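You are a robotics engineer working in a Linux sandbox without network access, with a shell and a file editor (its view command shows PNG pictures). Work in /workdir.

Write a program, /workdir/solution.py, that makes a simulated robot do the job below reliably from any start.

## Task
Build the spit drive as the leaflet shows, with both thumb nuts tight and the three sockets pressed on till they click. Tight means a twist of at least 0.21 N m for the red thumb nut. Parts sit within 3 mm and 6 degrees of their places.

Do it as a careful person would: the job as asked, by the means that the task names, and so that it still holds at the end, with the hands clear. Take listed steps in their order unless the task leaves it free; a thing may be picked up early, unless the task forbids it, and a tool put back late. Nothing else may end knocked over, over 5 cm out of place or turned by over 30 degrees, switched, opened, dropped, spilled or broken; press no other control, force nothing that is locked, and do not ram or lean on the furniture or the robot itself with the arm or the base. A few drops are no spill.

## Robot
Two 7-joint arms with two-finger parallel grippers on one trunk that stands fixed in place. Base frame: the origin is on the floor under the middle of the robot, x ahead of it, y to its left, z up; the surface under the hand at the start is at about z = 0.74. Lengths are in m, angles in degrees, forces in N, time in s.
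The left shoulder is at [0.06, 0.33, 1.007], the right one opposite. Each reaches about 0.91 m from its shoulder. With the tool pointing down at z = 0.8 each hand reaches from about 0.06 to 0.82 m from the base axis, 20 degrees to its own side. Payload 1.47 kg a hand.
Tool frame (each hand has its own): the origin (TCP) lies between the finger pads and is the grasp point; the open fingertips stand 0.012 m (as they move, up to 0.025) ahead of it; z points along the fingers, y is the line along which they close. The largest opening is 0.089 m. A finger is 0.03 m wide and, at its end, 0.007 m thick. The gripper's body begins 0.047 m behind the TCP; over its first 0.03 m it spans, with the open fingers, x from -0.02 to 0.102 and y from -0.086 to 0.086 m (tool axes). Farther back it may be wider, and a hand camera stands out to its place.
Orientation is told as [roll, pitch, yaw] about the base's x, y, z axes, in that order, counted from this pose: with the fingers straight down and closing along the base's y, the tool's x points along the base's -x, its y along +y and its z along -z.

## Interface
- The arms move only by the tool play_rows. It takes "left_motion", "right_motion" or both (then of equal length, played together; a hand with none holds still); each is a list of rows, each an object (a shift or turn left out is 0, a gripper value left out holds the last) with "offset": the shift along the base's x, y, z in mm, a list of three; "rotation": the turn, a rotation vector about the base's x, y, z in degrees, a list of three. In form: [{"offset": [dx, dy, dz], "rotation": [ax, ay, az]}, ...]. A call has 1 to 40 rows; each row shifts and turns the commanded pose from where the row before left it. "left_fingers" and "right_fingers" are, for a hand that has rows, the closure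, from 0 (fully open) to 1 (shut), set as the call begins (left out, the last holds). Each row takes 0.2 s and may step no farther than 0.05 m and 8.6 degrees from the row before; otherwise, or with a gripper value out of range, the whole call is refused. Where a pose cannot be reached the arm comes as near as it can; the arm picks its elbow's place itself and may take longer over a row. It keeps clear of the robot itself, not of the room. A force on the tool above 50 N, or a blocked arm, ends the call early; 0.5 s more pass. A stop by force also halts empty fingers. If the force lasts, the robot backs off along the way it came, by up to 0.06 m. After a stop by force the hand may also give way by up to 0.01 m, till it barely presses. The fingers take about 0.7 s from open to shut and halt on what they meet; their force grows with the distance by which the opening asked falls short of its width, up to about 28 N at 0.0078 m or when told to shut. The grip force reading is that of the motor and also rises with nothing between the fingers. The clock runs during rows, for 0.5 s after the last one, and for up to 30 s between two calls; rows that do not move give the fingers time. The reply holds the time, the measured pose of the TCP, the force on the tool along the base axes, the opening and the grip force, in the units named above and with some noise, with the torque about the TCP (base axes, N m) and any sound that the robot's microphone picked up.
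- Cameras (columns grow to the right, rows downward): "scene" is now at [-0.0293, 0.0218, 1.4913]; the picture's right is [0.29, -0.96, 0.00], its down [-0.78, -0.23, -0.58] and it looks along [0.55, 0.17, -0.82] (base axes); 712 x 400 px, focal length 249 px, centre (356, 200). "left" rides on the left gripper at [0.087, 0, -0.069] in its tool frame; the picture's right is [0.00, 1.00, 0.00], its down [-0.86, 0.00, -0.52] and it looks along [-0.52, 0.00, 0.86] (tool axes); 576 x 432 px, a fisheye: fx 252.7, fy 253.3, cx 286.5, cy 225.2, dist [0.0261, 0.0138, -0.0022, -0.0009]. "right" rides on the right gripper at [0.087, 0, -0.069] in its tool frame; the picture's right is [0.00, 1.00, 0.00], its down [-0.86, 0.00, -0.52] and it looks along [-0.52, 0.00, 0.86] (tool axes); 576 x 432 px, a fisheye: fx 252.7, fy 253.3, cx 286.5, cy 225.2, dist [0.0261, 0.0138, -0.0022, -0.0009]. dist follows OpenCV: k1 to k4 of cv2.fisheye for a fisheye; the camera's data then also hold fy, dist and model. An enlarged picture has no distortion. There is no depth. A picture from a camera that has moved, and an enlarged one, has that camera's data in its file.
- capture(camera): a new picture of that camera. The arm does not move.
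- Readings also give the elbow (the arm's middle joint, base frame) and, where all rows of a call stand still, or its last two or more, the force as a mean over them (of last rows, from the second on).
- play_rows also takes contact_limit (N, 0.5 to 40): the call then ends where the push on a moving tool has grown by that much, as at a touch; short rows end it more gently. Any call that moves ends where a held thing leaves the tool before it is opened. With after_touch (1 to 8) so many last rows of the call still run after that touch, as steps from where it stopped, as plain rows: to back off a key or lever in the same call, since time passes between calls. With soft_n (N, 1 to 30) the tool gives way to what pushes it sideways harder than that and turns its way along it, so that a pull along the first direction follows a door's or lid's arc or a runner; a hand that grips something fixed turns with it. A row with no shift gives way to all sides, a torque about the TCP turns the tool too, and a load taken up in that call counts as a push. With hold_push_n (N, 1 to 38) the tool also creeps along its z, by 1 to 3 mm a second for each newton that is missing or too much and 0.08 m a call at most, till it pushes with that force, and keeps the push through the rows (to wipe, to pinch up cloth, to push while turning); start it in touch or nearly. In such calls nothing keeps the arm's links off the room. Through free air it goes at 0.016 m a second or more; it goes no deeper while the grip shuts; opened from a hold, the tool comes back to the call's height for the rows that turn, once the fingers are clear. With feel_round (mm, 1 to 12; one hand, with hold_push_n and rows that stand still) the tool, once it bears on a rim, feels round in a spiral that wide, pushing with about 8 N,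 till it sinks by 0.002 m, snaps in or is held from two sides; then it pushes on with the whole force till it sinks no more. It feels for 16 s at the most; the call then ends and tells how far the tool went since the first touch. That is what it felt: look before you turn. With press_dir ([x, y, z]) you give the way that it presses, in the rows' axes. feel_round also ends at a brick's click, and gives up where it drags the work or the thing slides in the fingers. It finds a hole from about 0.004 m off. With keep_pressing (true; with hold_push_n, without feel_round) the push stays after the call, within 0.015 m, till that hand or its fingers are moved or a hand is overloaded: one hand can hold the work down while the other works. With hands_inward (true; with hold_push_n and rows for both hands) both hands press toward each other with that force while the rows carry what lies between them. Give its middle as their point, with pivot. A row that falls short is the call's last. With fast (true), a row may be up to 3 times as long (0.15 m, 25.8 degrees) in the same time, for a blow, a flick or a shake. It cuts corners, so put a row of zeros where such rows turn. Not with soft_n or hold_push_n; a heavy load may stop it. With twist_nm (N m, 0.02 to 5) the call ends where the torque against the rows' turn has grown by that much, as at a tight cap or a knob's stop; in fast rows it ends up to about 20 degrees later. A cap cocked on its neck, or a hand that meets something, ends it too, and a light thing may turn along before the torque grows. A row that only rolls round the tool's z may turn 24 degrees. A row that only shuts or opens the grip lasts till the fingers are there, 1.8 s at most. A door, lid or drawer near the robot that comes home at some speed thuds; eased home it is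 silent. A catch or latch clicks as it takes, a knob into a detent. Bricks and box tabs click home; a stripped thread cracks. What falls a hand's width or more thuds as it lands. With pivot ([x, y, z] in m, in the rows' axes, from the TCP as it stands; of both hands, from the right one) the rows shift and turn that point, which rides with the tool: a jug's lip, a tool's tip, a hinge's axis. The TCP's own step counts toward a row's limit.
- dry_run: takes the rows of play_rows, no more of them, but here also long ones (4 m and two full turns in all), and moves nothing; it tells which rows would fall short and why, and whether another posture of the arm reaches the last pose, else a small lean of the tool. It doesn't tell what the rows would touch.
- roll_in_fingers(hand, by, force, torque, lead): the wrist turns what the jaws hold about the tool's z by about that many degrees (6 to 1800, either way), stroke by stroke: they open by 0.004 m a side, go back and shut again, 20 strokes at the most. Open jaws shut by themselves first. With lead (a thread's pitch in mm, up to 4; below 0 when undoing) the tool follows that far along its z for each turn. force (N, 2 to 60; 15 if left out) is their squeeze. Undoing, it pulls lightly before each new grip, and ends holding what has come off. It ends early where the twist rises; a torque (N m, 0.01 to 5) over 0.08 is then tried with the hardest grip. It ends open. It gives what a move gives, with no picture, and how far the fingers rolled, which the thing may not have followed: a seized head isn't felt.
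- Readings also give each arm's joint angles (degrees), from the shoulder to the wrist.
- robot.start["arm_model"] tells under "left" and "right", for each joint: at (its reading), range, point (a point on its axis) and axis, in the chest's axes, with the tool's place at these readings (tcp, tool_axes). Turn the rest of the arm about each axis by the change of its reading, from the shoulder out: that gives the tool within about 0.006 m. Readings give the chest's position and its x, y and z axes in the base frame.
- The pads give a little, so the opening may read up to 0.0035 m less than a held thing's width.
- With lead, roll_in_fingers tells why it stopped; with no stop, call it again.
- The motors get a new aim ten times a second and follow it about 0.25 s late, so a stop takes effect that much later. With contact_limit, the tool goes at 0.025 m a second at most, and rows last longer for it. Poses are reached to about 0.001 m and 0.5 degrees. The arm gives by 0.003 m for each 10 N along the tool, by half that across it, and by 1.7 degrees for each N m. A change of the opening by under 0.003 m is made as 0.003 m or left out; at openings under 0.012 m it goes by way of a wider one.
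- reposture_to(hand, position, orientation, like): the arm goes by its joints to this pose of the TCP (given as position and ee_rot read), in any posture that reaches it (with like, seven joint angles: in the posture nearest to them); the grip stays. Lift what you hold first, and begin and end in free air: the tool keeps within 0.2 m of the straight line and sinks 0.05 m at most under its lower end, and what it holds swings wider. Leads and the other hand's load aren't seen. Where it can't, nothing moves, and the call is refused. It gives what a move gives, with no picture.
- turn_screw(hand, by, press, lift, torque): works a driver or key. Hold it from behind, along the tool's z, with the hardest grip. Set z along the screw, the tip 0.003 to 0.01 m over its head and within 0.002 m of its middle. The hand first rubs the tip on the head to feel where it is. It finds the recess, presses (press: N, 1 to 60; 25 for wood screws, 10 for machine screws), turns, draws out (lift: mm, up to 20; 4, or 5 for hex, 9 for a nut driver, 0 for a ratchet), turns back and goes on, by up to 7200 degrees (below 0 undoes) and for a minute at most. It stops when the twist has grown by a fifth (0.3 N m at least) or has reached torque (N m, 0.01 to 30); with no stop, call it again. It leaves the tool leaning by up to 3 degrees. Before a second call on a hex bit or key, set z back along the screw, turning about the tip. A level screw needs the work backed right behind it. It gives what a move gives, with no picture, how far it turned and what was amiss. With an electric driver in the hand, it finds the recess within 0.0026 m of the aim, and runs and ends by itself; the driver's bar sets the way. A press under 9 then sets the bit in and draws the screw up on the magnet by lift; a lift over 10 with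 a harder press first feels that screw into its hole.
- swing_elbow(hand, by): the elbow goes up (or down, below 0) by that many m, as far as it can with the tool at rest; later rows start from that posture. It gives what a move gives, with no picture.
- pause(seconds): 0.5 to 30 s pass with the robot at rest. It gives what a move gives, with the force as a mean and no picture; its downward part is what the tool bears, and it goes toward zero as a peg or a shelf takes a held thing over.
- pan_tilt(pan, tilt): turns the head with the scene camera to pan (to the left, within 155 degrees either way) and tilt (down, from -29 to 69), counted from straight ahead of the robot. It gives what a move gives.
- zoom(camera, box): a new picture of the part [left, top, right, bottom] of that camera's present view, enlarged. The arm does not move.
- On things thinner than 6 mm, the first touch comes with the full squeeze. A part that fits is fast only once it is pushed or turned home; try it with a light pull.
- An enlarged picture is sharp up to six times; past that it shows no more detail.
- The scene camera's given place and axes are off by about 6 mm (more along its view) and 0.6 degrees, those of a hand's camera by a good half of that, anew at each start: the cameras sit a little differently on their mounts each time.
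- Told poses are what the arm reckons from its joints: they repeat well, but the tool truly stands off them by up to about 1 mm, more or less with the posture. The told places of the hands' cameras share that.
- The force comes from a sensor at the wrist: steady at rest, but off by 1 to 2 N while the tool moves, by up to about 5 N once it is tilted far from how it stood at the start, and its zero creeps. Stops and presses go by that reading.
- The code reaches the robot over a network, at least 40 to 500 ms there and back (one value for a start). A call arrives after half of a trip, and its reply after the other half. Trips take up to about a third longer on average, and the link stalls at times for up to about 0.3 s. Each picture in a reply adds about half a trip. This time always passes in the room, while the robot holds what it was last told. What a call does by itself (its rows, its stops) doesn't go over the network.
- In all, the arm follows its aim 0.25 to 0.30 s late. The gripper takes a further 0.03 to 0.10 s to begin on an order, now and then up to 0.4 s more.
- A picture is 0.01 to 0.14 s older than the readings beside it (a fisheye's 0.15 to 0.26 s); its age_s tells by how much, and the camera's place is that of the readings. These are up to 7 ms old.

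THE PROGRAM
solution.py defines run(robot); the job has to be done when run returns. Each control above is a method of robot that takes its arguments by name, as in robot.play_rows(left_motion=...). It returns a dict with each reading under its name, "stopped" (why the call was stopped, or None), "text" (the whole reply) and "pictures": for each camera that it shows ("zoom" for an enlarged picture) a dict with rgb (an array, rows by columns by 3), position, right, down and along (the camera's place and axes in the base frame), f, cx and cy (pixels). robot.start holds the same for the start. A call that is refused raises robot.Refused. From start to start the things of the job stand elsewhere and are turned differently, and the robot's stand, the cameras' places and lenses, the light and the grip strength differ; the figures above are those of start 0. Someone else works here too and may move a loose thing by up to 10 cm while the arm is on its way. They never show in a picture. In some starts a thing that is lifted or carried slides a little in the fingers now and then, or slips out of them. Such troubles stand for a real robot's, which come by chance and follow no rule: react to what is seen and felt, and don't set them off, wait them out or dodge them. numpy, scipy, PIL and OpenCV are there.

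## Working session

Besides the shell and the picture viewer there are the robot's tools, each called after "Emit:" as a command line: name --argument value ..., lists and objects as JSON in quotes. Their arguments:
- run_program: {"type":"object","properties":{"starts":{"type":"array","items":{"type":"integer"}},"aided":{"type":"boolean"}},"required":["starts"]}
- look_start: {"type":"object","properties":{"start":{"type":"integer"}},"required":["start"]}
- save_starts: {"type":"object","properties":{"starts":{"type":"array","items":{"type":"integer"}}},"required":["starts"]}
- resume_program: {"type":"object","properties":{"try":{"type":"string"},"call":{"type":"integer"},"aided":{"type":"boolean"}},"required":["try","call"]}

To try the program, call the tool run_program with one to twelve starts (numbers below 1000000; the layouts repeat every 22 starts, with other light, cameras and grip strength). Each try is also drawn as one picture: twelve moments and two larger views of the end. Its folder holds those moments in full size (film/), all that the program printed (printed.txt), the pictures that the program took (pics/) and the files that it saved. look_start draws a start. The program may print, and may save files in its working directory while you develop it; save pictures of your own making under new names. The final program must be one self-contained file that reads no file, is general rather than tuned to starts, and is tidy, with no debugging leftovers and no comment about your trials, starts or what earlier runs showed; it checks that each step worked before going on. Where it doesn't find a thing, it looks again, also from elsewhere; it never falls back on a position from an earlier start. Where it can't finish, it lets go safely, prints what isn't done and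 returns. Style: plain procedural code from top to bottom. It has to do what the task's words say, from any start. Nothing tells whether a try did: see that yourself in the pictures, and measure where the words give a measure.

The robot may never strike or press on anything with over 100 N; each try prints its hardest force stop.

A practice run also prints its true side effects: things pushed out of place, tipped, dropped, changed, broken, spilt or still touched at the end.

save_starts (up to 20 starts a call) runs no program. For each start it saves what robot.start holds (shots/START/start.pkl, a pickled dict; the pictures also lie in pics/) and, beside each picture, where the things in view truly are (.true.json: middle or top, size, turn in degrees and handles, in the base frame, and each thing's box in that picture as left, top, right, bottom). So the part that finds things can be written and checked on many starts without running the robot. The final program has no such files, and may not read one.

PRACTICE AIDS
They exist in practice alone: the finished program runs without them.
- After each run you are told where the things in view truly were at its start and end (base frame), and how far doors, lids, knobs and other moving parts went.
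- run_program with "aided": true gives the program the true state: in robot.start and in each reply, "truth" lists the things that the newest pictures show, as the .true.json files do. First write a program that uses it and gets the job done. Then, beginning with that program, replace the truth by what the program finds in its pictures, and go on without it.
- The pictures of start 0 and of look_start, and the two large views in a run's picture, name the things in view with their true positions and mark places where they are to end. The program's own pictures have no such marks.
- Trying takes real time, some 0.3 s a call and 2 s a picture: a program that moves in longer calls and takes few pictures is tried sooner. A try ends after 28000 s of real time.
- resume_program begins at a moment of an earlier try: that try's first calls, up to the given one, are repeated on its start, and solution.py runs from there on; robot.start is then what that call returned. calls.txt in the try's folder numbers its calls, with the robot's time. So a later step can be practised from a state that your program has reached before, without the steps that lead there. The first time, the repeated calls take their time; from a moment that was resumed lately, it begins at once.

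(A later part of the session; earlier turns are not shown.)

```bash
cd /workdir; cat dev/p1_head.py dev/p2_move.py
```

```text
"""Build the spit drive: gears, sleeves, bearing bar, thumb nuts and sockets, in the leaflet's order.

Lengths are in m and angles in degrees. A tool pose is [x, y, z, head, tilt]: head is the bearing
of the camera's side of the gripper, tilt the lean of the fingers from straight down toward head.
A sixth value, where given, is their lean to the left of that.
"""
from types import SimpleNamespace

import cv2
import numpy as np
from scipy.optimize import least_squares
from scipy.spatial import Delaunay
from scipy.spatial.transform import Rotation

MM = 0.001
UP = np.array([0.0, 0.0, 1.0])
HANDS = ("left", "right")
SIDE = {"left": 1, "right": -1}

TABLE = 0.74
DECK = TABLE + 0.050                    # top of the base
PITCH = 0.0566                          # from pin to pin
STUD = 0.178                            # from the middle pin to a stud
POSTS = np.array([-STUD, -2 * PITCH, -PITCH, 0, PITCH, 2 * PITCH, STUD])
POST_TOPS = DECK + MM * np.array([50, 20, 20, 20, 20, 20, 50])
BASE_HALF = (0.199, 0.049)
BAR_HALF = (0.195, 0.020)
REST = TABLE + 0.014                    # top of the bar's rest
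LEAFLET_HALF, LEAFLET_HEIGHT, LEAFLET_LEAN, LEAFLET_FOOT = 0.21, 0.265, 0.152, 0.193


def kind_of(posts, seat, period, width, floor, *tiers):
    """Sizes in mm: the foot's height over the deck when home, the width that is gripped, how low over
    the foot the fingertips go, and the shape as (radius, top) tiers. The yaw repeats every period."""
    return SimpleNamespace(posts=posts, seat=DECK + seat * MM, period=period, width=width * MM, floor=floor * MM,
                           tiers=np.array(tiers) * MM, radius=tiers[0][0] * MM, height=tiers[-1][1] * MM)


KINDS = {  # in the leaflet's order
    "brass gear": kind_of((1, 3, 5), 0, 18, 20, 13, (38, 10), (10, 35), (6, 46)),
    "white gear": kind_of((2, 4), 0, 30, 20, 12.5, (24, 10), (10, 24)),
    "sleeve": kind_of((0, 6), 0, 0, 19, 6, (9.5, 26)),
    "bar": kind_of((3,), 26, 180, 40, -4.5, (20, 8)),
    "thumb nut": kind_of((0, 6), 34, 0, 30, 5, (15, 19)),
    "socket": kind_of((1, 3, 5), 35, 90, 27, 8, (13.5, 32)),
}

FULL_OPEN = 0.0889
PLAY = 0.010                            # how much wider than a part the fingers open
FINGER = 0.015                          # its thickness
SLANT = 12                              # of the fingers that reach under the deck's edge
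TOUCH = 5                               # N; a push that ends a careful move
FULL_STRETCH = 0.632                    # from the shoulder to the wrist
WRIST_RANGE = 155                       # of the head, either way from outward
TILTS = (0, 4, 8, 13, 18, 24, 30, 36, 42, -4, -8, -13)
GRIPS = [(tilt, shift) for tilt in TILTS for shift in (0, 0.007, -0.007)]   # the pads may stand ahead or behind
HOVER = DECK + 0.120                    # from here a carried part clears all that is on the base
PARKED = {hand: np.array([0.25, SIDE[hand] * 0.56, 1.05, SIDE[hand] * 20, 0]) for hand in HANDS}
PARKED_JOINTS = [-21, -39, -21, 134, -13, 83, -16]

MAP_CELL, MAP_CORNER, MAP_SHAPE = 0.002, np.array([0.0, -0.9]), (650, 900)
SPOTTED = {"brass gear": 0.17, "white gear": 0.5, "thumb nut": 0.55, "socket": 0.62, "sleeve": 0.5}  # least quality
SURE = {"brass gear": 0.3, "white gear": 0.5, "thumb nut": 0.55, "socket": 0.55, "sleeve": 0.5, "bar": 0.5}
ON_POST = 0.42                          # least quality where a post or the fingers hide some of a part
STANDS_OFF = {"thumb nut": 0.0073, "socket": 0.005}   # over their seats, till they are screwed or pressed on
TIGHT = 0.35                            # N m; well over the 0.21 that is asked
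LEAD = 0.00125
SIGHTS = ((2, -115, 0.96), (-1, -70, 0.885), (3, -25, 0.89), (0, 25, 0.96), (3, 70, 0.96), (-1, 115, 0.89),
          (2, 90, 0.92), (1, 0, 0.92), (2, -90, 0.92))   # post (from the middle to the hand's side), turn, height
SEARCH_PLACES = [(ahead, side * aside, turn) for turn in (0, 70) for side in (1, -1)
                 for ahead, aside in ((0.1, 0.12), (0.1, 0.42), (-0.16, 0.42), (-0.16, 0.12))]


class Trouble(Exception):
    """A step did not work."""


# ---------------------------------------------------------------- geometry

def bearing(v):
    return np.degrees(np.arctan2(v[1], v[0]))


def toward(angle):
    return np.array([np.cos(np.radians(angle)), np.sin(np.radians(angle))])


def distance(a, b):
    """Between two points, seen from above."""
    return np.hypot(a[0] - b[0], a[1] - b[1])


def wrap(angle, period=360.0):
    return (angle + period / 2) % period - period / 2


def turn_z(angle):
    c, s = toward(angle)
    return np.array([[c, -s, 0], [s, c, 0], [0, 0, 1]])


def turn_y(angle):
    c, s = toward(angle)
    return np.array([[c, 0, s], [0, 1, 0], [-s, 0, c]])


def tool_axes(head, tilt, roll=0.0):
    c, s = toward(tilt)
    turn = Rotation.from_euler("ZX", [head, roll], degrees=True).as_matrix()
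    return turn @ np.array([[c, 0, s], [0, -1, 0], [s, 0, -c]])


def tip_depth(opening):
    """How far the fingertips stand ahead of the TCP."""
    return MM * np.interp(opening / MM, [0, 22, 34, 44, 67, 89], [25.4, 25.2, 24.6, 23.6, 19.4, 12.1])


def wrist_distance(job, hand, positions, pointings):
    """How far the wrist is from the shoulder with the TCP at these positions, pointing these ways."""
    ways = positions - 0.247 * pointings - job.shoulder[hand]
    along = np.sum(ways * pointings, axis=-1)
    return np.hypot(along, np.sqrt(np.sum(ways * ways, axis=-1) - along ** 2) - 0.076)


def stretch(job, hand, pose):
    return wrist_distance(job, hand, pose[:3], tool_axes(*pose[3:])[:, 2])


def outward(job, hand, point):
    """The bearing from a shoulder to a point: with this head the last joint is in mid range."""
    return bearing(np.asarray(point[:2]) - job.shoulder[hand][:2])


def post_top(job, index):
    return np.r_[job.base[:2] + POSTS[index] * toward(job.base[2]), POST_TOPS[index]]


# ---------------------------------------------------------------- moving

def call(job, control, **arguments):
    """Use a control of the robot and keep its readings."""
    reply = getattr(job.robot, control)(**arguments)
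    job.reading.update({key: value for key, value in reply.items() if key != "pictures"})
    return reply


def measured_axes(job, hand):
    turn = Rotation.from_euler("xyz", job.reading[hand + "_ee_rot"], degrees=True)
    return turn.as_matrix() @ np.diag([-1.0, 1.0, -1.0])


def pose_of(job, hand):
    """The measured tool pose, with the head counted as far round as the wrist is turned."""
    position = np.array(job.reading[hand + "_position"])
    axes = measured_axes(job, hand)
    rough = outward(job, hand, position) + SIDE[hand] * job.reading[hand + "_joint angles"][6]
    head = rough + wrap(bearing(axes[:, 1]) + 90 - rough)
    return np.r_[position, head, np.degrees(np.arcsin(axes[2, 0]))]


def opening_of(job, hand):
    return job.reading[hand + "_opening"]


def poses_between(start, goal, step, turn):
    change = goal - start
    count = max(np.linalg.norm(change[:3]) / step, np.linalg.norm(change[3:]) / turn, 1)
    count = int(np.ceil(count))
    return [start + change * k / count for k in range(1, count + 1)]


def closure(opening):
    return float(np.clip(1 - opening / FULL_OPEN, 0, 1))


def move(job, hand, *goals, step=0.04, turn=8.0, rest=0, opening=None, **options):
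    """Go through the goals in straight lines; returns why the arm stopped early, or None."""
    if opening is not None:
        options[hand + "_fingers"] = closure(opening)
    pose, axes = pose_of(job, hand), measured_axes(job, hand)
    pose, rows = np.r_[pose, -np.degrees(np.arcsin(axes[2, 1]))], []
    for goal in goals:
        for ahead in poses_between(pose, np.r_[goal, 0][:6], step, turn):
            axes_ahead = tool_axes(*ahead[3:])
            rotation = Rotation.from_matrix(axes_ahead @ axes.T).as_rotvec(degrees=True)
            rows.append({"offset": ((ahead[:3] - pose[:3]) / MM).tolist(), "rotation": rotation.tolist()})
            pose, axes = ahead, axes_ahead
    rows += [{}] * rest
    for first in range(0, len(rows), 40):
        reply = call(job, "play_rows", **{hand + "_motion": rows[first:first + 40]}, **options)
        if reply["stopped"]:
            return reply["stopped"]
    return None


def set_fingers(job, hand, opening):
    """Drive the fingers to an opening; 0 grips with full force."""
    call(job, "play_rows", **{hand + "_motion": [{}], hand + "_fingers": closure(opening)})


def settle(job, hand, goal):
    """Take out what the arm is still off a pose."""
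    for _ in range(3):
        miss = abs(pose_of(job, hand) - goal)
        if miss[:2].max() > 0.4 * MM or miss[3:].max() > 0.25:
            move(job, hand, goal, contact_limit=TOUCH)


def raised(pose, height):
    return pose + np.r_[height * UP, 0, 0]
```

```bash
cd /workdir; cat dev/p3_cam.py dev/p4_wire.py
```

```text
# ---------------------------------------------------------------- pictures

def camera_axes(picture):
    return np.column_stack([picture["right"], picture["down"], picture["along"]])


def corrected(picture, error):
    """A picture with its camera's mounting error (shift and turn, in camera axes) taken out."""
    axes = camera_axes(picture)
    return SimpleNamespace(rgb=picture["rgb"], f=picture["f"], centre=np.array([picture["cx"], picture["cy"]]),
                           position=picture["position"] + axes @ error[:3],
                           axes=axes @ Rotation.from_rotvec(error[3:]).as_matrix(), raw=picture, edges={})


def project(view, points):
    seen = (points - view.position) @ view.axes
    return view.centre + view.f * seen[..., :2] / np.maximum(seen[..., 2:], 1e-3)


def in_picture(view, points, border):
    pixels = project(view, points)
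    return np.all((pixels > border) & (pixels < np.array(view.rgb.shape[1::-1]) - 1 - border), axis=-1)


def look(job, camera, point, radius):
    """An enlarged picture of what lies within the radius of a point."""
    lens = job.lens[camera]
    if camera == "scene":
        position, axes = lens["position"], camera_axes(lens)
    else:
        tool = measured_axes(job, camera)
        position = pose_of(job, camera)[:3] + tool @ job.mount[camera][0]
        axes = tool @ job.mount[camera][1]
    ray = (np.asarray(point) - position) @ axes
    off_axis = np.arctan2(np.hypot(*ray[:2]), ray[2])
    spread = np.arctan2(radius, np.linalg.norm(ray))
    if camera == "scene":
        off_axis, spread = np.tan(off_axis), np.tan(spread)
    middle = np.array([lens["cx"], lens["cy"]]) + lens["f"] * off_axis * toward(bearing(ray))
    size = np.array(lens["rgb"].shape[1::-1]) - 1
    half = np.clip(lens["f"] * spread * (np.array([1, 0.56]) if camera == "scene" else np.ones(2)), 25, size / 2)
    middle = np.clip(middle, half, size - half)
    reply = call(job, "zoom", camera=camera, box=np.r_[middle - half, middle + half].round().tolist())
    return corrected(reply["pictures"]["zoom"], job.camera_error[camera])


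# ---------------------------------------------------------------- outlines
# An outline is an array of edge points about a thing's foot: place, direction, and whether the
# point goes round with the thing's yaw.

def edge_points(places, directions, spins):
    return np.column_stack([np.asarray(places) * MM, directions, np.full(len(places), float(spins))])


def ring(radius, z, facing=None, count=None):
    """A level circle (sizes in mm), or only its half that faces the given bearing."""
    count = count or int(16 + 2 * radius)
    if facing is None:
        angles = np.linspace(0, 360, count, endpoint=False)
    else:
        angles = facing + np.linspace(-75, 75, count // 2)
    c, s = toward(angles)
    return edge_points(np.c_[radius * c, radius * s, z + 0 * c], np.c_[-s, c, 0 * c], False)


def spokes(radius, z, count):
    """What a rim of teeth looks like whatever its yaw."""
    c, s = toward(np.linspace(0, 360, count, endpoint=False))
    return edge_points(np.c_[radius * c, radius * s, z + 0 * c], np.c_[c, s, 0 * c], False)


def lines(corners, spacing, spins=True):
    pieces = []
    for a, b in zip(np.array(corners[:-1], float), np.array(corners[1:], float)):
        count = max(1, round(np.linalg.norm(b - a) / spacing))
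        places = a + np.outer((np.arange(count) + 0.5) / count, b - a)
        pieces.append(edge_points(places, np.tile((b - a) / np.linalg.norm(b - a), (count, 1)), spins))
    return np.vstack(pieces)


def rectangle(x, y, z, spacing):
    return lines([[a * x / MM, b * y / MM, z] for a, b in ((-1, -1), (1, -1), (1, 1), (-1, 1), (-1, -1))], spacing)


def flanks(radius, low, high, facing):
    """The two sides of an upright cylinder as seen from a bearing."""
    feet = [radius * toward(facing + side) for side in (-87, 87)]
    return np.vstack([lines([[*foot, low], [*foot, high]], 2.5, False) for foot in feet])


def placed(outline, yaw, shift=(0, 0, 0)):
    result = outline.copy()
    spins = outline[:, 6] > 0
    for columns in (slice(0, 3), slice(3, 6)):
        result[spins, columns] = outline[spins, columns] @ turn_z(yaw).T
    result[:, :3] += shift
    return result


def teeth(count, profile):
    """The top edges of a gear's teeth, from the (radius, half width) pairs along one flank."""
    root = profile[0][0]
    tooth = [lines([[r, side * w, 10] for r, w in profile], 3) for side in (-1, 1)]
    tooth.append(placed(lines([[root, -1, 10], [root, 1, 10]], 3), 180 / count))
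    return np.vstack([placed(np.vstack(tooth), 360 * k / count) for k in range(count)])


def outline_of(kind, facing):
    """The edges of a thing that show from the bearing `facing`."""
    if kind == "brass gear":
        pieces = [teeth(20, [(30.6, 2.4), (33.3, 2.3), (35.9, 1.6), (38.3, 0.7)]), ring(4.9, 46), ring(5.9, 45, facing),
                  ring(10, 33.5, facing), flanks(10, 14, 32, facing)]
    elif kind == "white gear":
        pieces = [teeth(12, [(16.2, 2.6), (19, 2.5), (21.6, 1.8), (24, 0.7)]), ring(4.3, 23.3), ring(5, 24),
                  ring(9.8, 23.6), ring(10, 10, facing)]
    elif kind == "sleeve":
        pieces = [ring(4.3, 25.3), ring(5, 26), ring(9.3, 25.3), ring(9.3, 0, facing), flanks(9.3, 2, 24, facing)]
    elif kind == "thumb nut":
        pieces = [ring(4.2, 18.4), ring(4.8, 19), ring(14.5, 19), ring(14.7, 7, facing)]
    elif kind == "socket":
        square = lines([[7.2, 0, 32], [0, 7.2, 32], [-7.2, 0, 32], [0, -7.2, 32], [7.2, 0, 32]], 1.2)
        pieces = [square, ring(13.35, 32), ring(13.35, 0, facing), flanks(13.35, 2, 30, facing)]
    elif kind == "pin":
        pieces = [ring(2.8, 0), ring(4, -1.2, facing), flanks(4, -12, -2, facing)]
    elif kind == "stud":
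        pieces = [ring(3, 0), ring(4, -1, facing), flanks(4, -12, -2, facing)]
    elif kind == "bar":
        holes = [placed(ring(radius, 8), 0, (place, 0, 0))
                 for place, radius in zip(POSTS[[0, 1, 3, 5, 6]], (5.2, 10.9, 10.9, 10.9, 5.2))]
        pieces = holes + [rectangle(*BAR_HALF, 8, 6)]
    elif kind == "base":
        pieces = [placed(outline_of("stud" if abs(place) == STUD else "pin", facing - 90), 0, (place, 0, top - DECK))
                  for place, top in zip(POSTS, POST_TOPS)] + [rectangle(*BASE_HALF, 0, 14)]
    else:
        corners = [[side * LEAFLET_HALF, -up * LEAFLET_LEAN, up * LEAFLET_HEIGHT]
                   for side, up in ((-1, 0), (1, 0), (1, 1), (-1, 1), (-1, 0))]
        pieces = [lines(np.array(corners) / MM + 2 * UP, 20)]
    outline = np.vstack(pieces)
    if kind in ("bar", "base"):
        outline[:, 6] = 1
    return outline


# ---------------------------------------------------------------- matching outlines

def edge_field(view, blur, power):
    """Each pixel's edge direction as a doubled angle; power 1 leaves the contrast out."""
    blur = round(max(blur, 0.8) * 2) / 2
    if (blur, power) not in view.edges:
        image = cv2.GaussianBlur(np.sqrt(view.rgb.astype(np.float32) + 8), (0, 0), blur)
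        gx, gy = cv2.Sobel(image, cv2.CV_32F, 1, 0), cv2.Sobel(image, cv2.CV_32F, 0, 1)
        energy = (gx * gx + gy * gy).sum(2)
        scale = (energy + 4 * np.median(energy) + 0.02 / blur ** 2) ** -power
        view.edges[blur, power] = np.dstack([(gx * gx - gy * gy).sum(2) * scale, 2 * (gx * gy).sum(2) * scale])
    return view.edges[blur, power]


def edge_scores(view, outline, shifts, blur, power=1.0):
    """How well the picture's edges follow the outline at each of the shifts (blur in m)."""
    distance = np.linalg.norm(shifts.mean(0) + outline[:, :3].mean(0) - view.position)
    field = edge_field(view, blur * view.f / distance, power).astype(np.float32)
    points = ((outline[:, :3] - view.position) @ view.axes).astype(np.float32)
    along = (outline[:, 3:6] @ view.axes).astype(np.float32)
    cx, cy, f = np.float32([*view.centre, view.f])
    scores = []
    for batch in np.array_split((shifts @ view.axes).astype(np.float32), len(shifts) // 4000 + 1):
        depth = np.maximum(batch[:, 2:] + points[:, 2], 0.001)
        x, y = (batch[:, :1] + points[:, 0]) / depth, (batch[:, 1:2] + points[:, 1]) / depth
        dx, dy = along[:, 0] - x * along[:, 2], along[:, 1] - y * along[:, 2]
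        edge = cv2.remap(field, cx + f * x, cy + f * y, cv2.INTER_LINEAR)
        agreement = edge[..., 0] * (dy * dy - dx * dx) - edge[..., 1] * 2 * dx * dy
        scores.append((agreement / (dx * dx + dy * dy + 1e-9)).mean(1))
    return np.concatenate(scores)


def grid_of(*axes):
    return np.stack(np.meshgrid(*axes, indexing="ij"), -1).reshape(-1, len(axes))


def fit(view, outline, start, span, step, finest=0.1 * MM):
    """Fit [x, y, z, yaw, lean] within start +- span, from a grid of that step down to a fine one.

    The lean is about the y axis. Returns the pose and its quality, from 0 (no such edges) to 1.
    """
    def posed(yaw, lean):
        result, axes = placed(outline, yaw), turn_y(lean)
        return np.c_[(result[:, :3] - middle) @ axes.T + middle, result[:, 3:6] @ axes.T]

    middle = UP * outline[:, 2].mean()
    best, span = np.array(start, float), np.array(span, float)
    reach = np.linalg.norm(outline[:, :3] - middle, axis=1).max()
    while True:
        steps = np.r_[[step] * 3, [np.degrees(1.5 * step / reach)] * 2]
        ranges = [b + s * np.arange(-n, n + 1) for b, s, n in zip(best, steps, np.ceil(span / steps - 1e-6))]
        shifts, turns = grid_of(*ranges[:3]), grid_of(*ranges[3:])
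        scores = np.array([edge_scores(view, posed(*turn), shifts, 0.5 * step, 0.8) for turn in turns])
        i, j = np.unravel_index(scores.argmax(), scores.shape)
        best = np.r_[shifts[j], turns[i]]
        if step <= finest:
            break
        span, step = np.where(span > 0, steps, 0), step / 2
    edges = posed(*best[3:])
    shown = in_picture(view, edges[:, :3] + best[:3], 0).mean()
    quality = edge_scores(view, edges, best[None, :3], 0.25 * MM)[0] / max(shown, 0.4)
    return np.r_[best[:3] + middle - turn_y(best[4]) @ middle, best[3:]], quality


def fit_upright(view, kind, foot, reach, step=1.2 * MM):
    """Fit a thing that stands upright near a known place."""
    outline = outline_of(kind, bearing(view.position - foot))
    return fit(view, outline, [*foot, 0, 0], [reach, reach, 0, KINDS[kind].period / 2 if kind in KINDS else 0, 0], step)


def fit_held(view, kind, foot, yaw, head, span):
    """Fit a part between the fingers, in axes that are turned to the head: it can only lean about y."""
    frame = turn_z(head)
    turned = SimpleNamespace(**{**vars(view), "position": view.position @ frame, "axes": frame.T @ view.axes})
    outline = placed(outline_of(kind, 0), yaw - head)
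    if "gear" in kind:
        ahead, aside = outline[:, 0], abs(outline[:, 1])
        outline = outline[(outline[:, 6] == 0) | (ahead > 0.003 + 0.4 * (KINDS[kind].radius - aside))]
    pose, quality = fit(turned, outline, [*foot @ frame, 0, 0], span, (1.5 if kind == "bar" else 0.9) * MM)
    return frame @ pose[:3], pose[3] + yaw, pose[4], quality
```

```bash
cd /workdir; cat dev/p5_room.py dev/p6_find.py
```

```text
# ---------------------------------------------------------------- room for the gripper

def box(pose, xs, ys):
    corners = np.array([[xs[0], ys[0]], [xs[1], ys[0]], [xs[1], ys[1]], [xs[0], ys[1]]])
    return pose[:2] + corners @ turn_z(pose[2])[:2, :2].T


def disc(centre, radius):
    return centre[:2] + radius * toward(np.arange(0, 360, 15)).T


def height_map(job, parts, apart=(9, 9)):
    """How high the fixtures and these parts stand, without the round things at the point `apart`."""
    def around(half):
        return -half, half

    blocks = [(DECK, box(job.base, *map(around, BASE_HALF))),
              (TABLE + 0.007, box(job.base, around(BASE_HALF[0] + 0.021), around(0.012)))]
    blocks.append((REST, box(job.rest, around(0.146), around(0.007))))
    blocks += [(REST + 0.004, box(job.rest, end + np.array(around(0.007)), around(0.035))) for end in around(0.146)]
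    blocks += [(TABLE + (up + 0.04) * LEAFLET_HEIGHT,
                box(job.leaflet, around(LEAFLET_HALF), (-LEAFLET_FOOT, -up * LEAFLET_LEAN)))
               for up in np.linspace(0, 1, 26)]
    rounds = [(post_top(job, post), 0.004, 0) for post in range(len(POSTS))]
    for part in parts:
        if part.kind == "bar":
            blocks.append((part.foot[2] + 0.008, box(np.r_[part.foot[:2], part.yaw], *map(around, BAR_HALF))))
        else:
            rounds += [(part.foot, radius, top) for radius, top in KINDS[part.kind].tiers]
    blocks += [(foot[2] + top, disc(foot, radius)) for foot, radius, top in rounds if distance(foot, apart) > 0.004]
    heights = np.full(MAP_SHAPE, TABLE, np.float32)
    for top, corners in sorted(blocks, key=lambda block: block[0]):
        cells = ((corners - MAP_CORNER) / MAP_CELL)[:, ::-1]
        cv2.fillConvexPoly(heights, (16 * cells).round().astype(np.int32), float(top), shift=4)
    return heights


def widened(heights, margin):
    size = 2 * round(margin / MAP_CELL) + 1
    return cv2.dilate(heights, cv2.getStructuringElement(cv2.MORPH_ELLIPSE, (size, size)))


def height_at(heights, points):
    cells = np.clip(((points[..., :2] - MAP_CORNER) / MAP_CELL).round().astype(int), 0, np.array(MAP_SHAPE) - 1)
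    return heights[cells[..., 0], cells[..., 1]]


def gripper_points(opening):
    """Points on the gripper's skin, in the tool frame."""
    half, tip = opening / 2 / MM, tip_depth(opening) / MM
    finger = [(0, tip - 41), (0, tip), (7, tip), (7, tip - 6), (15, tip - 9), (15, tip - 41), (48, -46), (48, -75)]
    points = [lines([[x, side * (half + y), z] for y, z in finger], 5)[:, :3]
              for side in (-1, 1) for x in (-16, -8, 0, 8, 16)]
    for sizes in (((-22, 22, 6), (-52, 52, 12), (-47, -100, 3)), ((22, 105, 10), (-18, 18, 5), (-62, -100, 2)),
                  ((-57, -22, 5), (-30, 30, 7), (-84, -123, 2)), ((-60, 60, 4), (-60, 60, 4), (-150, -300, 4))):
        points.append(MM * grid_of(*(np.linspace(*size) for size in sizes)))
    return np.vstack(points)


def gap_under(heights, points, pose):
    """How far the tool's points could sink from that pose before one touches."""
    points = pose[:3] + points @ tool_axes(*pose[3:]).T
    return (points[:, 2] - height_at(heights, points)).min()


def hovering(pose):
    return np.r_[pose[:2], HOVER, pose[3:]]


def vantage(job, hand, point, z, turn=0.0, tilt=0.0):
    """A pose over a point, or as near it as the arm reaches, with the head turned from outward."""
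    out = outward(job, hand, point)
    pose = np.r_[point[:2], z, out + turn, tilt]
    while stretch(job, hand, pose) > FULL_STRETCH - 0.005:
        pose[:2] -= 0.005 * toward(out)
    return pose


def travel(job, hand, goal, **options):
    """Bring a hand from one pose in free air to another, round the leaflet; the other hand makes way."""
    if job.busy not in (None, hand):
        park(job)
    job.busy, job.base = hand, job.bases.get(hand, job.base)
    start = pose_of(job, hand)
    points = gripper_points(max(opening_of(job, hand), options.get("opening", 0)))
    if job.held:
        points = np.vstack([points, job.held.points])
    routes = [[goal]] + [[np.r_[pose[0] - back, pose[1], max(pose[2], z), pose[3:]] for pose in (start, goal)] + [goal]
                         for back, z in ((0.04, HOVER), (0.1, HOVER), (0.18, HOVER), (0.28, HOVER), (0.15, 1.08))]
    heights = height_map(job, job.parts)
    for margin in (0.02, 0.008, 0.002):
        wide = widened(heights, margin)
        for route in routes:
            poses = [pose for a, b in zip([start] + route, route) for pose in poses_between(a, b, 0.015, 6)]
            if all(gap_under(wide, points, pose) > 0.004 and stretch(job, hand, pose) < FULL_STRETCH + 0.004
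                   for pose in poses):
                stopped = move(job, hand, *route, **options)
                if stopped:
                    raise Trouble(f"the {hand} hand was stopped on its way: {stopped}")
                return
    raise Trouble("there is no free way for the hand")


def park(job):
    if job.busy:
        travel(job, job.busy, PARKED[job.busy])
        job.busy = None


# ---------------------------------------------------------------- choosing grips

def grip_pose(kind, foot, head, tilt=0, shift=0):
    """The tool pose that holds an upright part, with the fingertips as low as that kind allows."""
    cosine, sine = toward(tilt)
    tips = max(foot[2] + KINDS[kind].floor, TABLE + 2 * MM)
    z = tips + tip_depth(KINDS[kind].width) * cosine + 0.016 * abs(sine)
    return np.r_[foot[:2] + shift * toward(head), z, head, tilt]


def station_costs(job, part, foot, heads, turn):
    """For each hand, grip and head, how awkward it is to hold the part at a place; inf where it can't be."""
    heights = height_map(job, [other for other in job.parts if other is not part], foot)
    maps = [(cost, widened(heights, margin)) for margin, cost in ((0.002, 70), (0.004, 25), (0.008, 10), (0.012, 0))]
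    points = gripper_points(KINDS[part.kind].width + PLAY)
    turns = np.array([turn_z(head).T for head in heads])
    costs = np.full((len(HANDS), len(GRIPS), len(heads)), np.inf)
    for g, (tilt, shift) in enumerate(GRIPS):
        if tilt * shift > 0 and abs(tilt) > 18:
            continue
        axes = tool_axes(0, tilt)
        skin = foot + (grip_pose(part.kind, foot, 0, tilt, shift)[:3] - foot + points @ axes.T) @ turns
        tight = np.full(len(heads), np.inf)
        for cost, wide in maps:
            tight[(skin[..., 2] - height_at(wide, skin)).min(1) > MM] = cost
        for index, hand in enumerate(HANDS):
            wrist = wrap(heads - outward(job, hand, foot))
            reach = wrist_distance(job, hand, np.r_[foot[:2], HOVER] + shift * turns[:, 0], axes[:, 2] @ turns)
            cost = (tight + 0.06 * abs(wrist - turn) + 0.3 * np.maximum(abs(wrist) - 120, 0) + 200 * np.maximum(reach - 0.6, 0)
                    + 0.5 * abs(tilt) + 6 * (shift != 0))
            costs[index, g] = np.where((abs(wrist) <= WRIST_RANGE) & (reach <= FULL_STRETCH), cost, np.inf)
    return costs


def plan_move(job, part, goal, goal_yaw, turn, hands=HANDS):
    """The least awkward way for one hand to take a part to a goal; `turn` is the head it likes best."""
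    period = KINDS[part.kind].period or 6
    steps = np.arange(0, 360, 6)
    heads = part.yaw + steps, part.yaw + wrap(goal_yaw - part.yaw, period) + steps
    taking, putting = (station_costs(job, part, foot, options, turn) for foot, options in zip((part.foot, goal), heads))
    if part.kind == "bar":
        taking[..., steps % 180 > 0] = np.inf
    best = SimpleNamespace(cost=np.inf)
    for hand in hands:
        index = HANDS.index(hand)
        outs = outward(job, hand, part.foot), outward(job, hand, goal)
        first, last = (out + wrap(options - out) for out, options in zip(outs, heads))
        costs = taking[index][:, :, None] + putting[index][:, None, :] + 0.03 * abs(last - first[:, None])
        costs += 0.03 * abs(first - pose_of(job, hand)[3])[:, None] + 4 * (hand != job.busy)
        costs[:, (steps - steps[:, None]) % period > 0] = np.inf
        g, i, j = np.unravel_index(costs.argmin(), costs.shape)
        if costs[g, i, j] < best.cost:
            best = SimpleNamespace(cost=costs[g, i, j], hand=hand, goal=goal, yaw=goal_yaw,
                                   take=grip_pose(part.kind, part.foot, first[i], *GRIPS[g]),
                                   put=grip_pose(part.kind, goal, last[j], *GRIPS[g]))
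    return best


def free_places(job, part):
    """Places on the table with room round them, amid the things that are known to stand on it."""
    known = np.vstack([job.ground, box(job.base, *[(-half, half) for half in BASE_HALF]), job.leaflet[:2], job.rest[:2]])
    places = grid_of(np.arange(0.2, 0.9, 0.02), np.arange(-0.7, 0.7, 0.02), [TABLE])
    wide = widened(height_map(job, [other for other in job.parts if other is not part]), KINDS[part.kind].radius + 0.025)
    return places[(Delaunay(known).find_simplex(places[:, :2]) >= 0) & (height_at(wide, places) < TABLE + MM)]


def plan_relay(job, part, goal, goal_yaw, turn):
    """The first of two moves that take a part to a goal by way of the table."""
    places = free_places(job, part)
    farther = np.max([np.linalg.norm(places[:, :2] - job.shoulder[hand][:2], axis=1) for hand in HANDS], axis=0)
    best, tried = SimpleNamespace(cost=np.inf), [part.foot]
    others = [other for other in job.parts if other is not part]
    for place in places[np.argsort(farther)]:
        if len(tried) > 6 or min(distance(place, other) for other in tried) < 0.07:
            continue
        tried.append(place)
        first = plan_move(job, part, place, part.yaw, turn)
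        later = SimpleNamespace(**{**vars(job), "parts": others})
        first.cost += plan_move(later, SimpleNamespace(kind=part.kind, foot=place, yaw=part.yaw), goal, goal_yaw, turn).cost
        best = min(best, first, key=lambda plan: plan.cost)
    return best


# ---------------------------------------------------------------- finding things

def new_part(kind, foot, yaw, quality=1.0):
    """A part is loose till it has a post, and fast once it is screwed or pressed down where it needs that."""
    return SimpleNamespace(kind=kind, foot=foot, yaw=yaw, quality=quality, post=None, fast=False)


def colour_at(view, points):
    columns, rows = np.clip(project(view, points).round().astype(int), 0, np.array(view.rgb.shape[1::-1]) - 1).T
    return np.median(view.rgb[rows, columns], axis=0) + 1


def has_colour(view, kind, foot):
    """Whether the top face there, against the table round it, has that kind's colour."""
    radius, top = KINDS[kind].tiers[0] / MM
    face = colour_at(view, ring((0.58 if "gear" in kind else 0.76) * radius, top)[:, :3] + foot)
    red, green, blue = face / colour_at(view, ring(radius + 20, 0)[:, :3] + foot)
    if kind == "brass gear":
        return blue < 0.85 * green and green > 0.65 * red and face[2] < 0.8 * face[0]
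    if kind == "thumb nut":
        return green < 0.75 * red and blue > 0.7 * green
    dark = green < 0.72 or face[1] < 0.55 * np.median(view.rgb[::8, ::8, 1])
    return 0.8 < blue / red < 1.35 and face[2] < 1.25 * face[0] and dark == (kind == "socket")


def rough_outline(kind):
    """The edges of a thing that look the same from all sides and at any yaw."""
    return np.vstack({"brass gear": [ring(35, 8, count=40)],
                      "white gear": [spokes(20.5, 10, 24), ring(9.8, 24, count=12), ring(4.7, 24, count=12)],
                      "thumb nut": [ring(14.7, 17, count=24), ring(4.5, 19, count=12)],
                      "socket": [ring(13.5, 30, count=24), ring(13.5, 2, count=12)],
                      "sleeve": [ring(9.5, 25, count=18), ring(4.7, 26, count=18)]}[kind])


def in_sight(view, heights, feet, height):
    """Whether things of that height could stand at the feet with their tops in the picture."""
    tops = feet + height * UP
    rays = tops[:, None] + (np.linspace(0, 0.9, 120) ** 2)[:, None] * (view.position - tops)[:, None]
    blocked = (rays[..., 2] < height_at(heights, rays)).any(1) | (height_at(heights, feet) > feet[:, 2] + MM)
    return in_picture(view, tops, 10) & ~blocked


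def spot(job, view, fixed):
    """The loose parts that a picture shows standing on the table."""
    xs, ys = job.base[0] + np.arange(-0.4, 0.4, 2 * MM), job.base[1] + np.arange(-0.66, 0.66, 2 * MM)
    places = grid_of(xs, ys, [TABLE])
    shown = in_picture(view, places + 0.015 * UP, 10)
    found = []
    for kind, least in SPOTTED.items():
        if not free_posts(job, kind) or not shown.any():
            continue
        scores = np.zeros(len(places), np.float32)
        scores[shown] = edge_scores(view, rough_outline(kind), places[shown], (3.5 if kind == "brass gear" else 1.2) * MM)
        highest = cv2.dilate(scores.reshape(len(xs), len(ys)), np.ones((15, 15))).ravel()
        peaks = np.flatnonzero((scores == highest) & (scores > 0.3))
        peaks = places[peaks[np.argsort(-scores[peaks])][:60]]
        for place in peaks[in_sight(view, fixed, peaks, KINDS[kind].tiers[0, 1])][:10]:
            if any(distance(place, other.foot) < KINDS[other.kind].radius + 6 * MM for other in found):
                continue
            pose, quality = fit_upright(view, kind, place, 5 * MM)
            if quality > least and has_colour(view, kind, pose[:3]):
                found.append(new_part(kind, pose[:3], pose[3], quality))
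    return found


def loose(job, kind):
    return [part for part in job.parts if part.kind == kind and part.post is None]


def free_posts(job, kind):
    taken = [part.post for part in job.parts if part.kind == kind]
    return [post for post in KINDS[kind].posts if post not in taken]


def missing(job, kind):
    return len(loose(job, kind)) < len(free_posts(job, kind))


def notice(job, view):
    """Bring the list of loose parts up to date with a picture."""
    fixed = widened(height_map(job, [part for part in job.parts if part.post is not None or part.kind == "bar"]), 4 * MM)
    found = spot(job, view, fixed)
    for kind in SPOTTED:
        known = loose(job, kind)
        for part in known:
            if in_sight(view, fixed, part.foot[None], KINDS[kind].height)[0]:
                part.quality *= 0.6
        for new in (part for part in found if part.kind == kind):
            old = next((part for part in known if distance(part.foot, new.foot) < 0.018), None)
            if old:
                vars(old).update(vars(new))
            else:
                job.parts.append(new)
        wanted = len(free_posts(job, kind)) - bool(job.held and job.held.part.kind == kind)
        for part in sorted(loose(job, kind), key=lambda part: -part.quality)[wanted:]:
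            forget(job, part)
    job.ground += [part.foot[:2] for part in found if part.quality > 0.7]


def forget(job, part):
    job.parts = [other for other in job.parts if other is not part]


def scan(job, hand, ahead, aside, turn=0.0):
    """Look down at the table from over a place that is given from the base."""
    point = np.r_[job.base[:2] + (ahead, aside), TABLE]
    pose = vantage(job, hand, point, 1.03, turn - outward(job, hand, point) / 2, 22)
    travel(job, hand, pose, opening=FULL_OPEN, rest=2)
    notice(job, look(job, hand, np.r_[pose[:2] + 0.08 * toward(pose[3]), TABLE], 0.3))


def scene_view(job, point, radius):
    """Turn the head to a point and enlarge what lies round it."""
    ray = np.asarray(point) - job.lens["scene"]["position"]
    call(job, "pan_tilt", pan=float(bearing(ray)), tilt=float(min(np.degrees(np.arctan2(-ray[2], np.hypot(*ray[:2]))), 68)))
    job.lens["scene"] = call(job, "capture", camera="scene")["pictures"]["scene"]
    return look(job, "scene", point, radius)


def search(job, kind):
    """Look for missing parts from ever other places, with the head and then with the hands."""
    if missing(job, kind):
        park(job)
    for aside in (0, 0.35, -0.35):
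        if missing(job, kind):
            notice(job, scene_view(job, np.r_[job.base[:2] + (-0.04, aside), TABLE], 0.33))
    for ahead, aside, turn in SEARCH_PLACES:
        if missing(job, kind):
            scan(job, "left" if job.base[1] + aside > 0 else "right", ahead, aside, turn)


def find_fixture(job, kind, z, least, guesses):
    """Find the base, the leaflet or the bar with the head camera; returns x, y and yaw."""
    for x, y, radius in guesses:
        view = scene_view(job, [x, y, z + 0.1 * (kind == "leaflet")], radius)
        span = [0.45 * radius, 0.55 * radius, 0, 8 if kind == "base" else 32, 0]
        pose, quality = fit(view, outline_of(kind, 180), [x, y, z, 90, 0], span, (3 if kind == "base" else 6) * MM, 0.5 * MM)
        if quality > least:
            return pose[[0, 1, 3]]
    raise Trouble(f"the {kind} is not to be seen")


def find_bar(job):
    x, y = job.base[:2]
    pose = find_fixture(job, "bar", REST, 0.55, [(x - 0.14, y, 0.4), (x - 0.1, y + 0.25, 0.4), (x - 0.1, y - 0.25, 0.4)])
    job.rest = pose
    job.parts.append(new_part("bar", np.r_[pose[:2], REST], pose[2]))


def find_fixtures(job):
    job.base = find_fixture(job, "base", DECK, 0.36, [(0.57, 0.05, 0.42), (0.57, 0.25, 0.36), (0.57, -0.15, 0.36),
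                                                      (0.7, 0.05, 0.36), (0.42, 0.05, 0.36)])
    x, y = job.base[:2]
    job.leaflet = find_fixture(job, "leaflet", TABLE, 0.6, [(x + 0.22, y, 0.5), (x + 0.22, y + 0.25, 0.5),
                                                            (x + 0.22, y - 0.25, 0.5)])
    find_bar(job)


def shift_fixtures(job, base):
    """Take a better place for the base; all that the head camera found was off alike."""
    shift = np.r_[base[:2] - job.base[:2], 0]
    job.base, job.leaflet, job.rest = base, job.leaflet + shift, job.rest + shift
    loose(job, "bar")[0].foot += shift


def sight_base(job, view):
    """Correct the base's place by a hand's picture of it; returns whether it showed well enough."""
    outline = outline_of("base", bearing(view.position[:2] - job.base[:2]))
    pose, quality = fit(view, outline, [*job.base[:2], DECK, job.base[2], 0], [0.045, 0.045, 0, 2, 0], 2 * MM, 0.5 * MM)
    note("base", (pose[:2] - job.base[:2]) / MM, pose[3], quality)
    if quality > 0.27:
        shift_fixtures(job, pose[[0, 1, 3]])
    return quality > 0.27


def adjust(pictures, values, reach, least):
    """Improve [camera error, base pose] by the tops of the posts; returns it, and how many pixels each is off."""
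    def tops(values):
        return [post_top(SimpleNamespace(base=values[6:]), post) for post in range(len(POSTS))]

    def misses(values):
        views, places = [corrected(picture, values[:6]) for picture in pictures], tops(values)
        pixels = [project(views[index], places[post]) - pixel for index, post, pixel in sightings]
        return np.r_[np.ravel(pixels), 0.5 * values[:3] / 0.003, 0.5 * values[3:6] / 0.006]

    sightings = []
    for index, view in enumerate(corrected(picture, values[:6]) for picture in pictures):
        for post, top in enumerate(tops(values)):
            if in_picture(view, top, 30):
                pose, quality = fit_upright(view, "stud" if post in KINDS["sleeve"].posts else "pin", top, reach, 0.7 * MM)
                if quality > least:
                    sightings.append((index, post, project(view, pose[:3])))
    for loss in ("soft_l1", "cauchy"):
        values = least_squares(misses, values, loss=loss, x_scale=[MM] * 8 + [0.2]).x
    return values, np.linalg.norm(misses(values)[:-6].reshape(-1, 2), axis=1)


def calibrate(job, hand):
    """See the posts from several sides: that tells both how the hand's camera sits and where the base is."""
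    pictures, sighted = [], False
    for post, turn, z in SIGHTS:
        target = post_top(job, 3 + SIDE[hand] * post)
        travel(job, hand, vantage(job, hand, target, z, turn * SIDE[hand]), opening=FULL_OPEN, rest=2)
        sighted = sighted or sight_base(job, look(job, hand, target, 0.2))
        pictures.append(look(job, hand, target, 0.11).raw)
        if len(pictures) < 6:
            continue
        values, _ = adjust(pictures, np.r_[np.zeros(6), job.base], 0.018, 0.55)
        values, misses = adjust(pictures, values, 0.004, 0.45)
        note("calib", hand, len(pictures), len(misses), np.sum(misses < 1.5), values[:6] * 1000, values[6:] * [1000, 1000, 1])
        if np.sum(misses < 1.5) >= max(12, 0.6 * len(misses)):
            job.camera_error[hand], job.bases[hand] = values[:6], values[6:]
            shift_fixtures(job, values[6:])
            return
    raise Trouble(f"the {hand} camera does not make out the base's pins")
```

```bash
cd /workdir; sed -n 1,290p dev/p7_work.py
```

```text
# ---------------------------------------------------------------- taking and putting

def grips(job, hand, kind):
    return -0.004 < opening_of(job, hand) - KINDS[kind].width < 0.002 and job.reading[hand + "_finger_force"] > 8


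def check_grip(job, hand):
    kind = job.held.part.kind
    if not grips(job, hand, kind):
        job.held = None
        raise Trouble(f"the {kind} slipped out of the fingers")


def lower(job, hand, goal):
    """Go straight down, quickly through free air and then by feel; returns how far short it ended."""
    points = gripper_points(opening_of(job, hand))
    if job.held:
        points = np.vstack([points, job.held.points])
    wide = widened(np.maximum(height_map(job, job.parts), DECK), 0.015)
    above = np.r_[goal[:2], pose_of(job, hand)[2], goal[3:]]
    free = min(gap_under(wide, points, above) - 0.012, above[2] - goal[2] - 0.012)
    if free > 0.015:
        move(job, hand, raised(above, -free), step=0.03)
    move(job, hand, goal, contact_limit=TOUCH)
    return pose_of(job, hand)[2] - goal[2]


def rise(job, hand):
    pose = pose_of(job, hand)
    if pose[2] < HOVER - 0.004:
        move(job, hand, raised(pose, min(0.01, HOVER - pose[2])), hovering(pose), step=0.03, rest=1)


def measure(job, hand, part):
    """Look at a loose part and what is round it from above, and take its exact place."""
    view = look(job, hand, part.foot + 0.01 * UP, 0.24 if part.kind == "bar" else 0.125)
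    if part.kind == "bar":
        fits = [fit(view, outline_of("bar", 0), [*part.foot[:2], z, part.yaw, 0], [0.02, 0.02, 0, 3, 0], 2 * MM)
                for z in (REST, TABLE)]
        pose, quality = max(fits, key=lambda found: found[1])
    else:
        pose, quality = fit_upright(view, part.kind, part.foot, 0.012)
    note("measure", part.kind, (pose[:3] - part.foot) / MM, quality)
    if quality < min(SURE[part.kind], 1 if part.foot[2] < DECK else ON_POST):
        forget(job, part)
        notice(job, view)
        raise Trouble(f"the {part.kind} is not where it was")
    notice(job, view)
    forget(job, part)
    vars(part).update(foot=pose[:3], yaw=pose[3], quality=1.0)
    job.parts.append(part)


def hold(job, hand, part, foot, yaw, lean):
    """Note how a part sits in the fingers."""
    pose, spec = pose_of(job, hand), KINDS[part.kind]
    tilt = pose[4] + lean
    offset = (foot - pose[:3]) @ measured_axes(job, hand)
    rim = rectangle(*BAR_HALF, 0, 8) if part.kind == "bar" else ring(spec.radius / MM, 0)
    job.held = SimpleNamespace(part=part, hand=hand, offset=offset, yaw=yaw - pose[3], tilt=tilt,
                               points=offset + rim[:, :3] @ tool_axes(0, tilt))


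def take(job, part, plan):
    hand = plan.hand
    travel(job, hand, hovering(plan.take), opening=KINDS[part.kind].width + PLAY)
    if lower(job, hand, plan.take) > 2 * MM:
        raise Trouble(f"something is in the fingers' way to the {part.kind}")
    settle(job, hand, plan.take)
    set_fingers(job, hand, 0)
    if not grips(job, hand, part.kind):
        raise Trouble(f"the fingers did not get the {part.kind}")
    pose, across = pose_of(job, hand), measured_axes(job, hand)[:, 1]
    yaw = pose[3] if part.kind == "bar" else part.yaw
    hold(job, hand, part, part.foot - (part.foot - pose[:3]) @ across * across, yaw, 0)
    forget(job, part)
    rise(job, hand)
    check_grip(job, hand)


def measure_grip(job, hand):
    """See how the part sits in the fingers now: it may have slid or turned in them."""
    held, pose = job.held, pose_of(job, hand)
    kind, foot = held.part.kind, pose[:3] + measured_axes(job, hand) @ held.offset
    view = look(job, hand, foot + KINDS[kind].height / 2 * UP, 0.12 if kind == "bar" else KINDS[kind].radius + 0.028)
    turn = 5 if 0 < KINDS[kind].period < 180 else 0
    fits = [fit_held(view, kind, foot, pose[3] + held.yaw, pose[3], [slid, 0.5 * MM, slid, turn, leant])
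            for slid, leant in ((0.5 * MM, 0), (1.5 * MM, 30), (13 * MM, 30))]
    seen, yaw, lean, quality = fits[np.argmax([found[3] - 0.08 * freedom for freedom, found in enumerate(fits)])]
    note("grip", kind, (seen - foot) @ turn_z(pose[3]) / MM, yaw - pose[3] - held.yaw, lean, quality, np.array([f[3] for f in fits]))
    if quality < 0.33:
        raise Trouble(f"the {kind} is not to be made out in the fingers")
    if np.linalg.norm(seen - foot) > 2.4 * MM or abs(lean) > 0.5:
        across = measured_axes(job, hand)[:, 1]
        hold(job, hand, held.part, seen - (seen - foot) @ across * across, yaw, lean)
    job.held.yaw = yaw - pose[3]


def pose_for(job, foot, yaw, head):
    """A tool pose, as near that head as there is room, that has the held part upright at a place; or None."""
    held = job.held
    period = KINDS[held.part.kind].period or 6
    heads = head + wrap(yaw - held.yaw - head, period) + period * np.array(sorted(range(-40, 41), key=abs))
    heads = heads[abs(heads - outward(job, held.hand, foot)) < WRIST_RANGE + 8]
    wide = widened(height_map(job, job.parts, foot), 2 * MM)
    points = gripper_points(KINDS[held.part.kind].width + PLAY)
    for head in heads:
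        pose = np.r_[foot - tool_axes(head, held.tilt) @ held.offset, head, held.tilt]
        if gap_under(wide, points, pose) > -MM and stretch(job, held.hand, hovering(pose)) < FULL_STRETCH + 0.003:
            return pose
    return None


def let_go(job, hand):
    """Open and rise; the part is known to be where it was left."""
    part, pose = job.held.part, pose_of(job, hand)
    vars(part).update(foot=pose[:3] + measured_axes(job, hand) @ job.held.offset, yaw=pose[3] + job.held.yaw)
    set_fingers(job, hand, KINDS[part.kind].width + PLAY)
    job.held = None
    job.parts.append(part)
    rise(job, hand)


def set_down(job, hand, places):
    """Stand the held part on the first of these places that the hand gets down to."""
    part, pose = job.held.part, pose_of(job, hand)
    yaw = job.rest[2] if part.kind == "bar" else pose[3] + job.held.yaw
    goals = (pose_for(job, place, yaw, pose[3]) for place in places)
    for _, goal in zip(range(4), (goal for goal in goals if goal is not None)):
        travel(job, hand, hovering(goal))
        short = lower(job, hand, raised(goal, -0.008))
        check_grip(job, hand)
        if short < 0.018:
            let_go(job, hand)
            part.foot[2] = REST if part.kind == "bar" else TABLE
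            return
        rise(job, hand)
    raise Trouble(f"there is no place to put the {part.kind} down")


def press(job, hand, force, turns=(0,) * 5, **options):
    """Push straight down with a force, turning by these steps."""
    rows = [{"rotation": [0, 0, turn]} for turn in turns]
    call(job, "play_rows", **{hand + "_motion": rows}, hold_push_n=force, press_dir=[0, 0, -1], **options)


def slide_on(job, hand, kind, goal, entry):
    """Bring the held part down over its post, which it meets `entry` above the goal; returns whether it went.

    Where it catches, the hand first gives way sideways, then feels round for the hole, then wiggles it.
    """
    def height():
        check_grip(job, hand)
        return pose_of(job, hand)[2] - goal[2]

    above = raised(goal, entry + 3 * MM)
    travel(job, hand, hovering(goal))
    if not move(job, hand, above, contact_limit=TOUCH):
        settle(job, hand, above)
        move(job, hand, raised(goal, -2 * MM), contact_limit=TOUCH)
    note("touch", height() / MM)
    stalls = 0
    while 2 * MM < height() < entry + 6 * MM and stalls < 3:
        before = height()
        at_teeth = kind == "white gear" and before < 13 * MM
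        if stalls == 0:
            press(job, hand, 8, soft_n=1)
        elif stalls == 1 and not at_teeth:
            press(job, hand, 8, feel_round=4 if before > entry - 4 * MM else 2)
        else:
            twist = 0.2 if kind == "bar" else 2
            press(job, hand, 4 if at_teeth else 8, [twist] * 4 + [-twist] * 8 + [twist] * 4, twist_nm=0.15)
        note("help", stalls, height() / MM)
        stalls = stalls + 1 if height() > before - 1.5 * MM else 0
        if not stalls and height() > MM:
            move(job, hand, raised(pose_of(job, hand), -height() - 2 * MM), contact_limit=TOUCH)
            note("touch", height() / MM)
    return height() < 2.5 * MM


def height_on_post(job, hand, part, post):
    """Look how high over its seat a part is on a post: inf if it is perched askew, None if it isn't there."""
    spec = KINDS[part.kind]
    seat = np.r_[post_top(job, post)[:2], spec.seat]
    view = look(job, hand, seat + spec.height / 2 * UP, 0.22 if part.kind == "bar" else spec.radius + 0.035)
    outline = outline_of(part.kind, bearing(view.position - seat))
    turn = 1 if part.kind == "bar" else spec.period / 2
    (pose, quality), (perched, perched_quality) = (
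        fit(view, outline, [*seat + 0.013 * UP, part.yaw, 0], [aside, aside, 0.016, turn, 0], step)
        for aside, step in ((0.5 * MM, 0.8 * MM), (6 * MM, 1.5 * MM)))
    note("seat", part.kind, (pose[:3] - seat) / MM, wrap(pose[3] - job.base[2], spec.period or 360), quality, (perched[:3] - seat) / MM, perched_quality)
    if perched_quality > max(quality + 0.12, ON_POST) and distance(perched, seat) > 2.5 * MM:
        vars(part).update(foot=perched[:3], yaw=perched[3])
        return np.inf
    if quality < ON_POST:
        return None
    vars(part).update(foot=np.r_[seat[:2], pose[2]], yaw=pose[3])
    return pose[2] - seat[2]


def hand_over(job, point, opening):
    """Bring the nearer hand over a point, as upright as it reaches."""
    hand = min(HANDS, key=lambda hand: distance(job.shoulder[hand], point) - 0.01 * (hand == job.busy))
    poses = [np.r_[point[:2], HOVER, outward(job, hand, point), tilt] for tilt in TILTS]
    travel(job, hand, next((pose for pose in poses if stretch(job, hand, pose) <= FULL_STRETCH), poses[0]),
           opening=opening, rest=2)
    return hand


# ---------------------------------------------------------------- the leaflet's steps

def seat_of(job, kind, post):
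    """Where a part's foot comes to rest when it is slid on."""
    return np.r_[post_top(job, post)[:2], KINDS[kind].seat + STANDS_OFF.get(kind, 0)]


def brass_beside(job, post, reach):
    return [part for part in job.parts if part.kind == "brass gear" and part.post and abs(part.post - post) <= reach]


def yaw_for(job, kind, post):
    """The brass gears all stand alike, near to a tooth along the base; a white gear turns its gaps to them."""
    neighbours = brass_beside(job, post, 1 if kind == "white gear" else 2)
    turned = wrap(neighbours[0].yaw - job.base[2], 18) if neighbours else 0
    turned += np.mean([wrap(part.yaw - job.base[2] - turned, 18) for part in neighbours] or [0])
    return job.base[2] + {"brass gear": turned, "white gear": 15 - turned * 20 / 12}.get(kind, 0)


def check_teeth(job, post):
    """Look at the brass gears beside a pin; if no gear could mesh with both, the outer one is to be set anew."""
    gears = sorted(brass_beside(job, post, 1), key=lambda gear: abs(gear.post - 3))
    for gear in gears:
        height_on_post(job, hand_over(job, gear.foot, 0.06), gear, gear.post)
    if abs(wrap(gears[0].yaw - gears[1].yaw, 18)) > 3:
        gears[1].post = None


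def press_home(job, socket):
    """Press a socket down with the shut fingertips till it clicks, and see that it is home."""
    seat = KINDS["socket"].seat
    for _ in range(3):
        hand = hand_over(job, socket.foot, 0)
        home = np.r_[socket.foot[:2], seat + KINDS["socket"].height + tip_depth(0), pose_of(job, hand)[3:]]
        touch = lower(job, hand, home)
        move(job, hand, raised(home, -9 * MM), step=MM, contact_limit=40)
        clicked = "snap" in job.reading["text"] or "click" in job.reading["text"]
        sunk = pose_of(job, hand)[2] - home[2]
        note("press", touch / MM, sunk / MM, clicked, job.reading[hand + "_force"])
        rise(job, hand)
        hand_over(job, socket.foot, 0.06)
        height = height_on_post(job, hand, socket, socket.post)
        if height is None:
            forget(job, socket)
            raise Trouble("the socket came off its spindle")
        if height < (3 if clicked else 2) * MM and (clicked or sunk < 1.5 * MM):
            socket.fast = True
            return
    socket.post = None
    raise Trouble("the socket does not click home")


def tighten(job, nut):
    """Spin a nut down its stud till it takes the torque, and see that it bears on the bar."""
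    for torque in (TIGHT, TIGHT, TIGHT - 0.06, TIGHT - 0.06):
        hand = hand_over(job, nut.foot, KINDS[nut.kind].width + PLAY)
        grip = grip_pose(nut.kind, nut.foot, pose_of(job, hand)[3])
        if lower(job, hand, grip) > 2 * MM:
            raise Trouble("something is in the fingers' way to the thumb nut")
        settle(job, hand, grip)
        stopped = None
        for _ in range(6):
            left = pose_of(job, hand)[2] - grip[2] + nut.foot[2] - KINDS[nut.kind].seat + 2 * MM
            if stopped or left < 0.5 * MM:
                break
            stopped = call(job, "roll_in_fingers", hand=hand, by=float(min(360 * left / LEAD, 1800)), force=15,
                           torque=torque, lead=LEAD / MM)["stopped"]
        rise(job, hand)
        height = height_on_post(job, hand, nut, nut.post)
        if height is None:
            forget(job, nut)
            raise Trouble("the thumb nut came off its stud")
        if stopped and "torque asked" in stopped and height < 2 * MM:
            nut.fast = True
            return
    raise Trouble("the thumb nut does not get tight")


def check_post(job, hand, part, post):
    """Look at a part that should be on a post: it counts as placed, as still loose, or as lost."""
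    height = height_on_post(job, hand, part, post)
```

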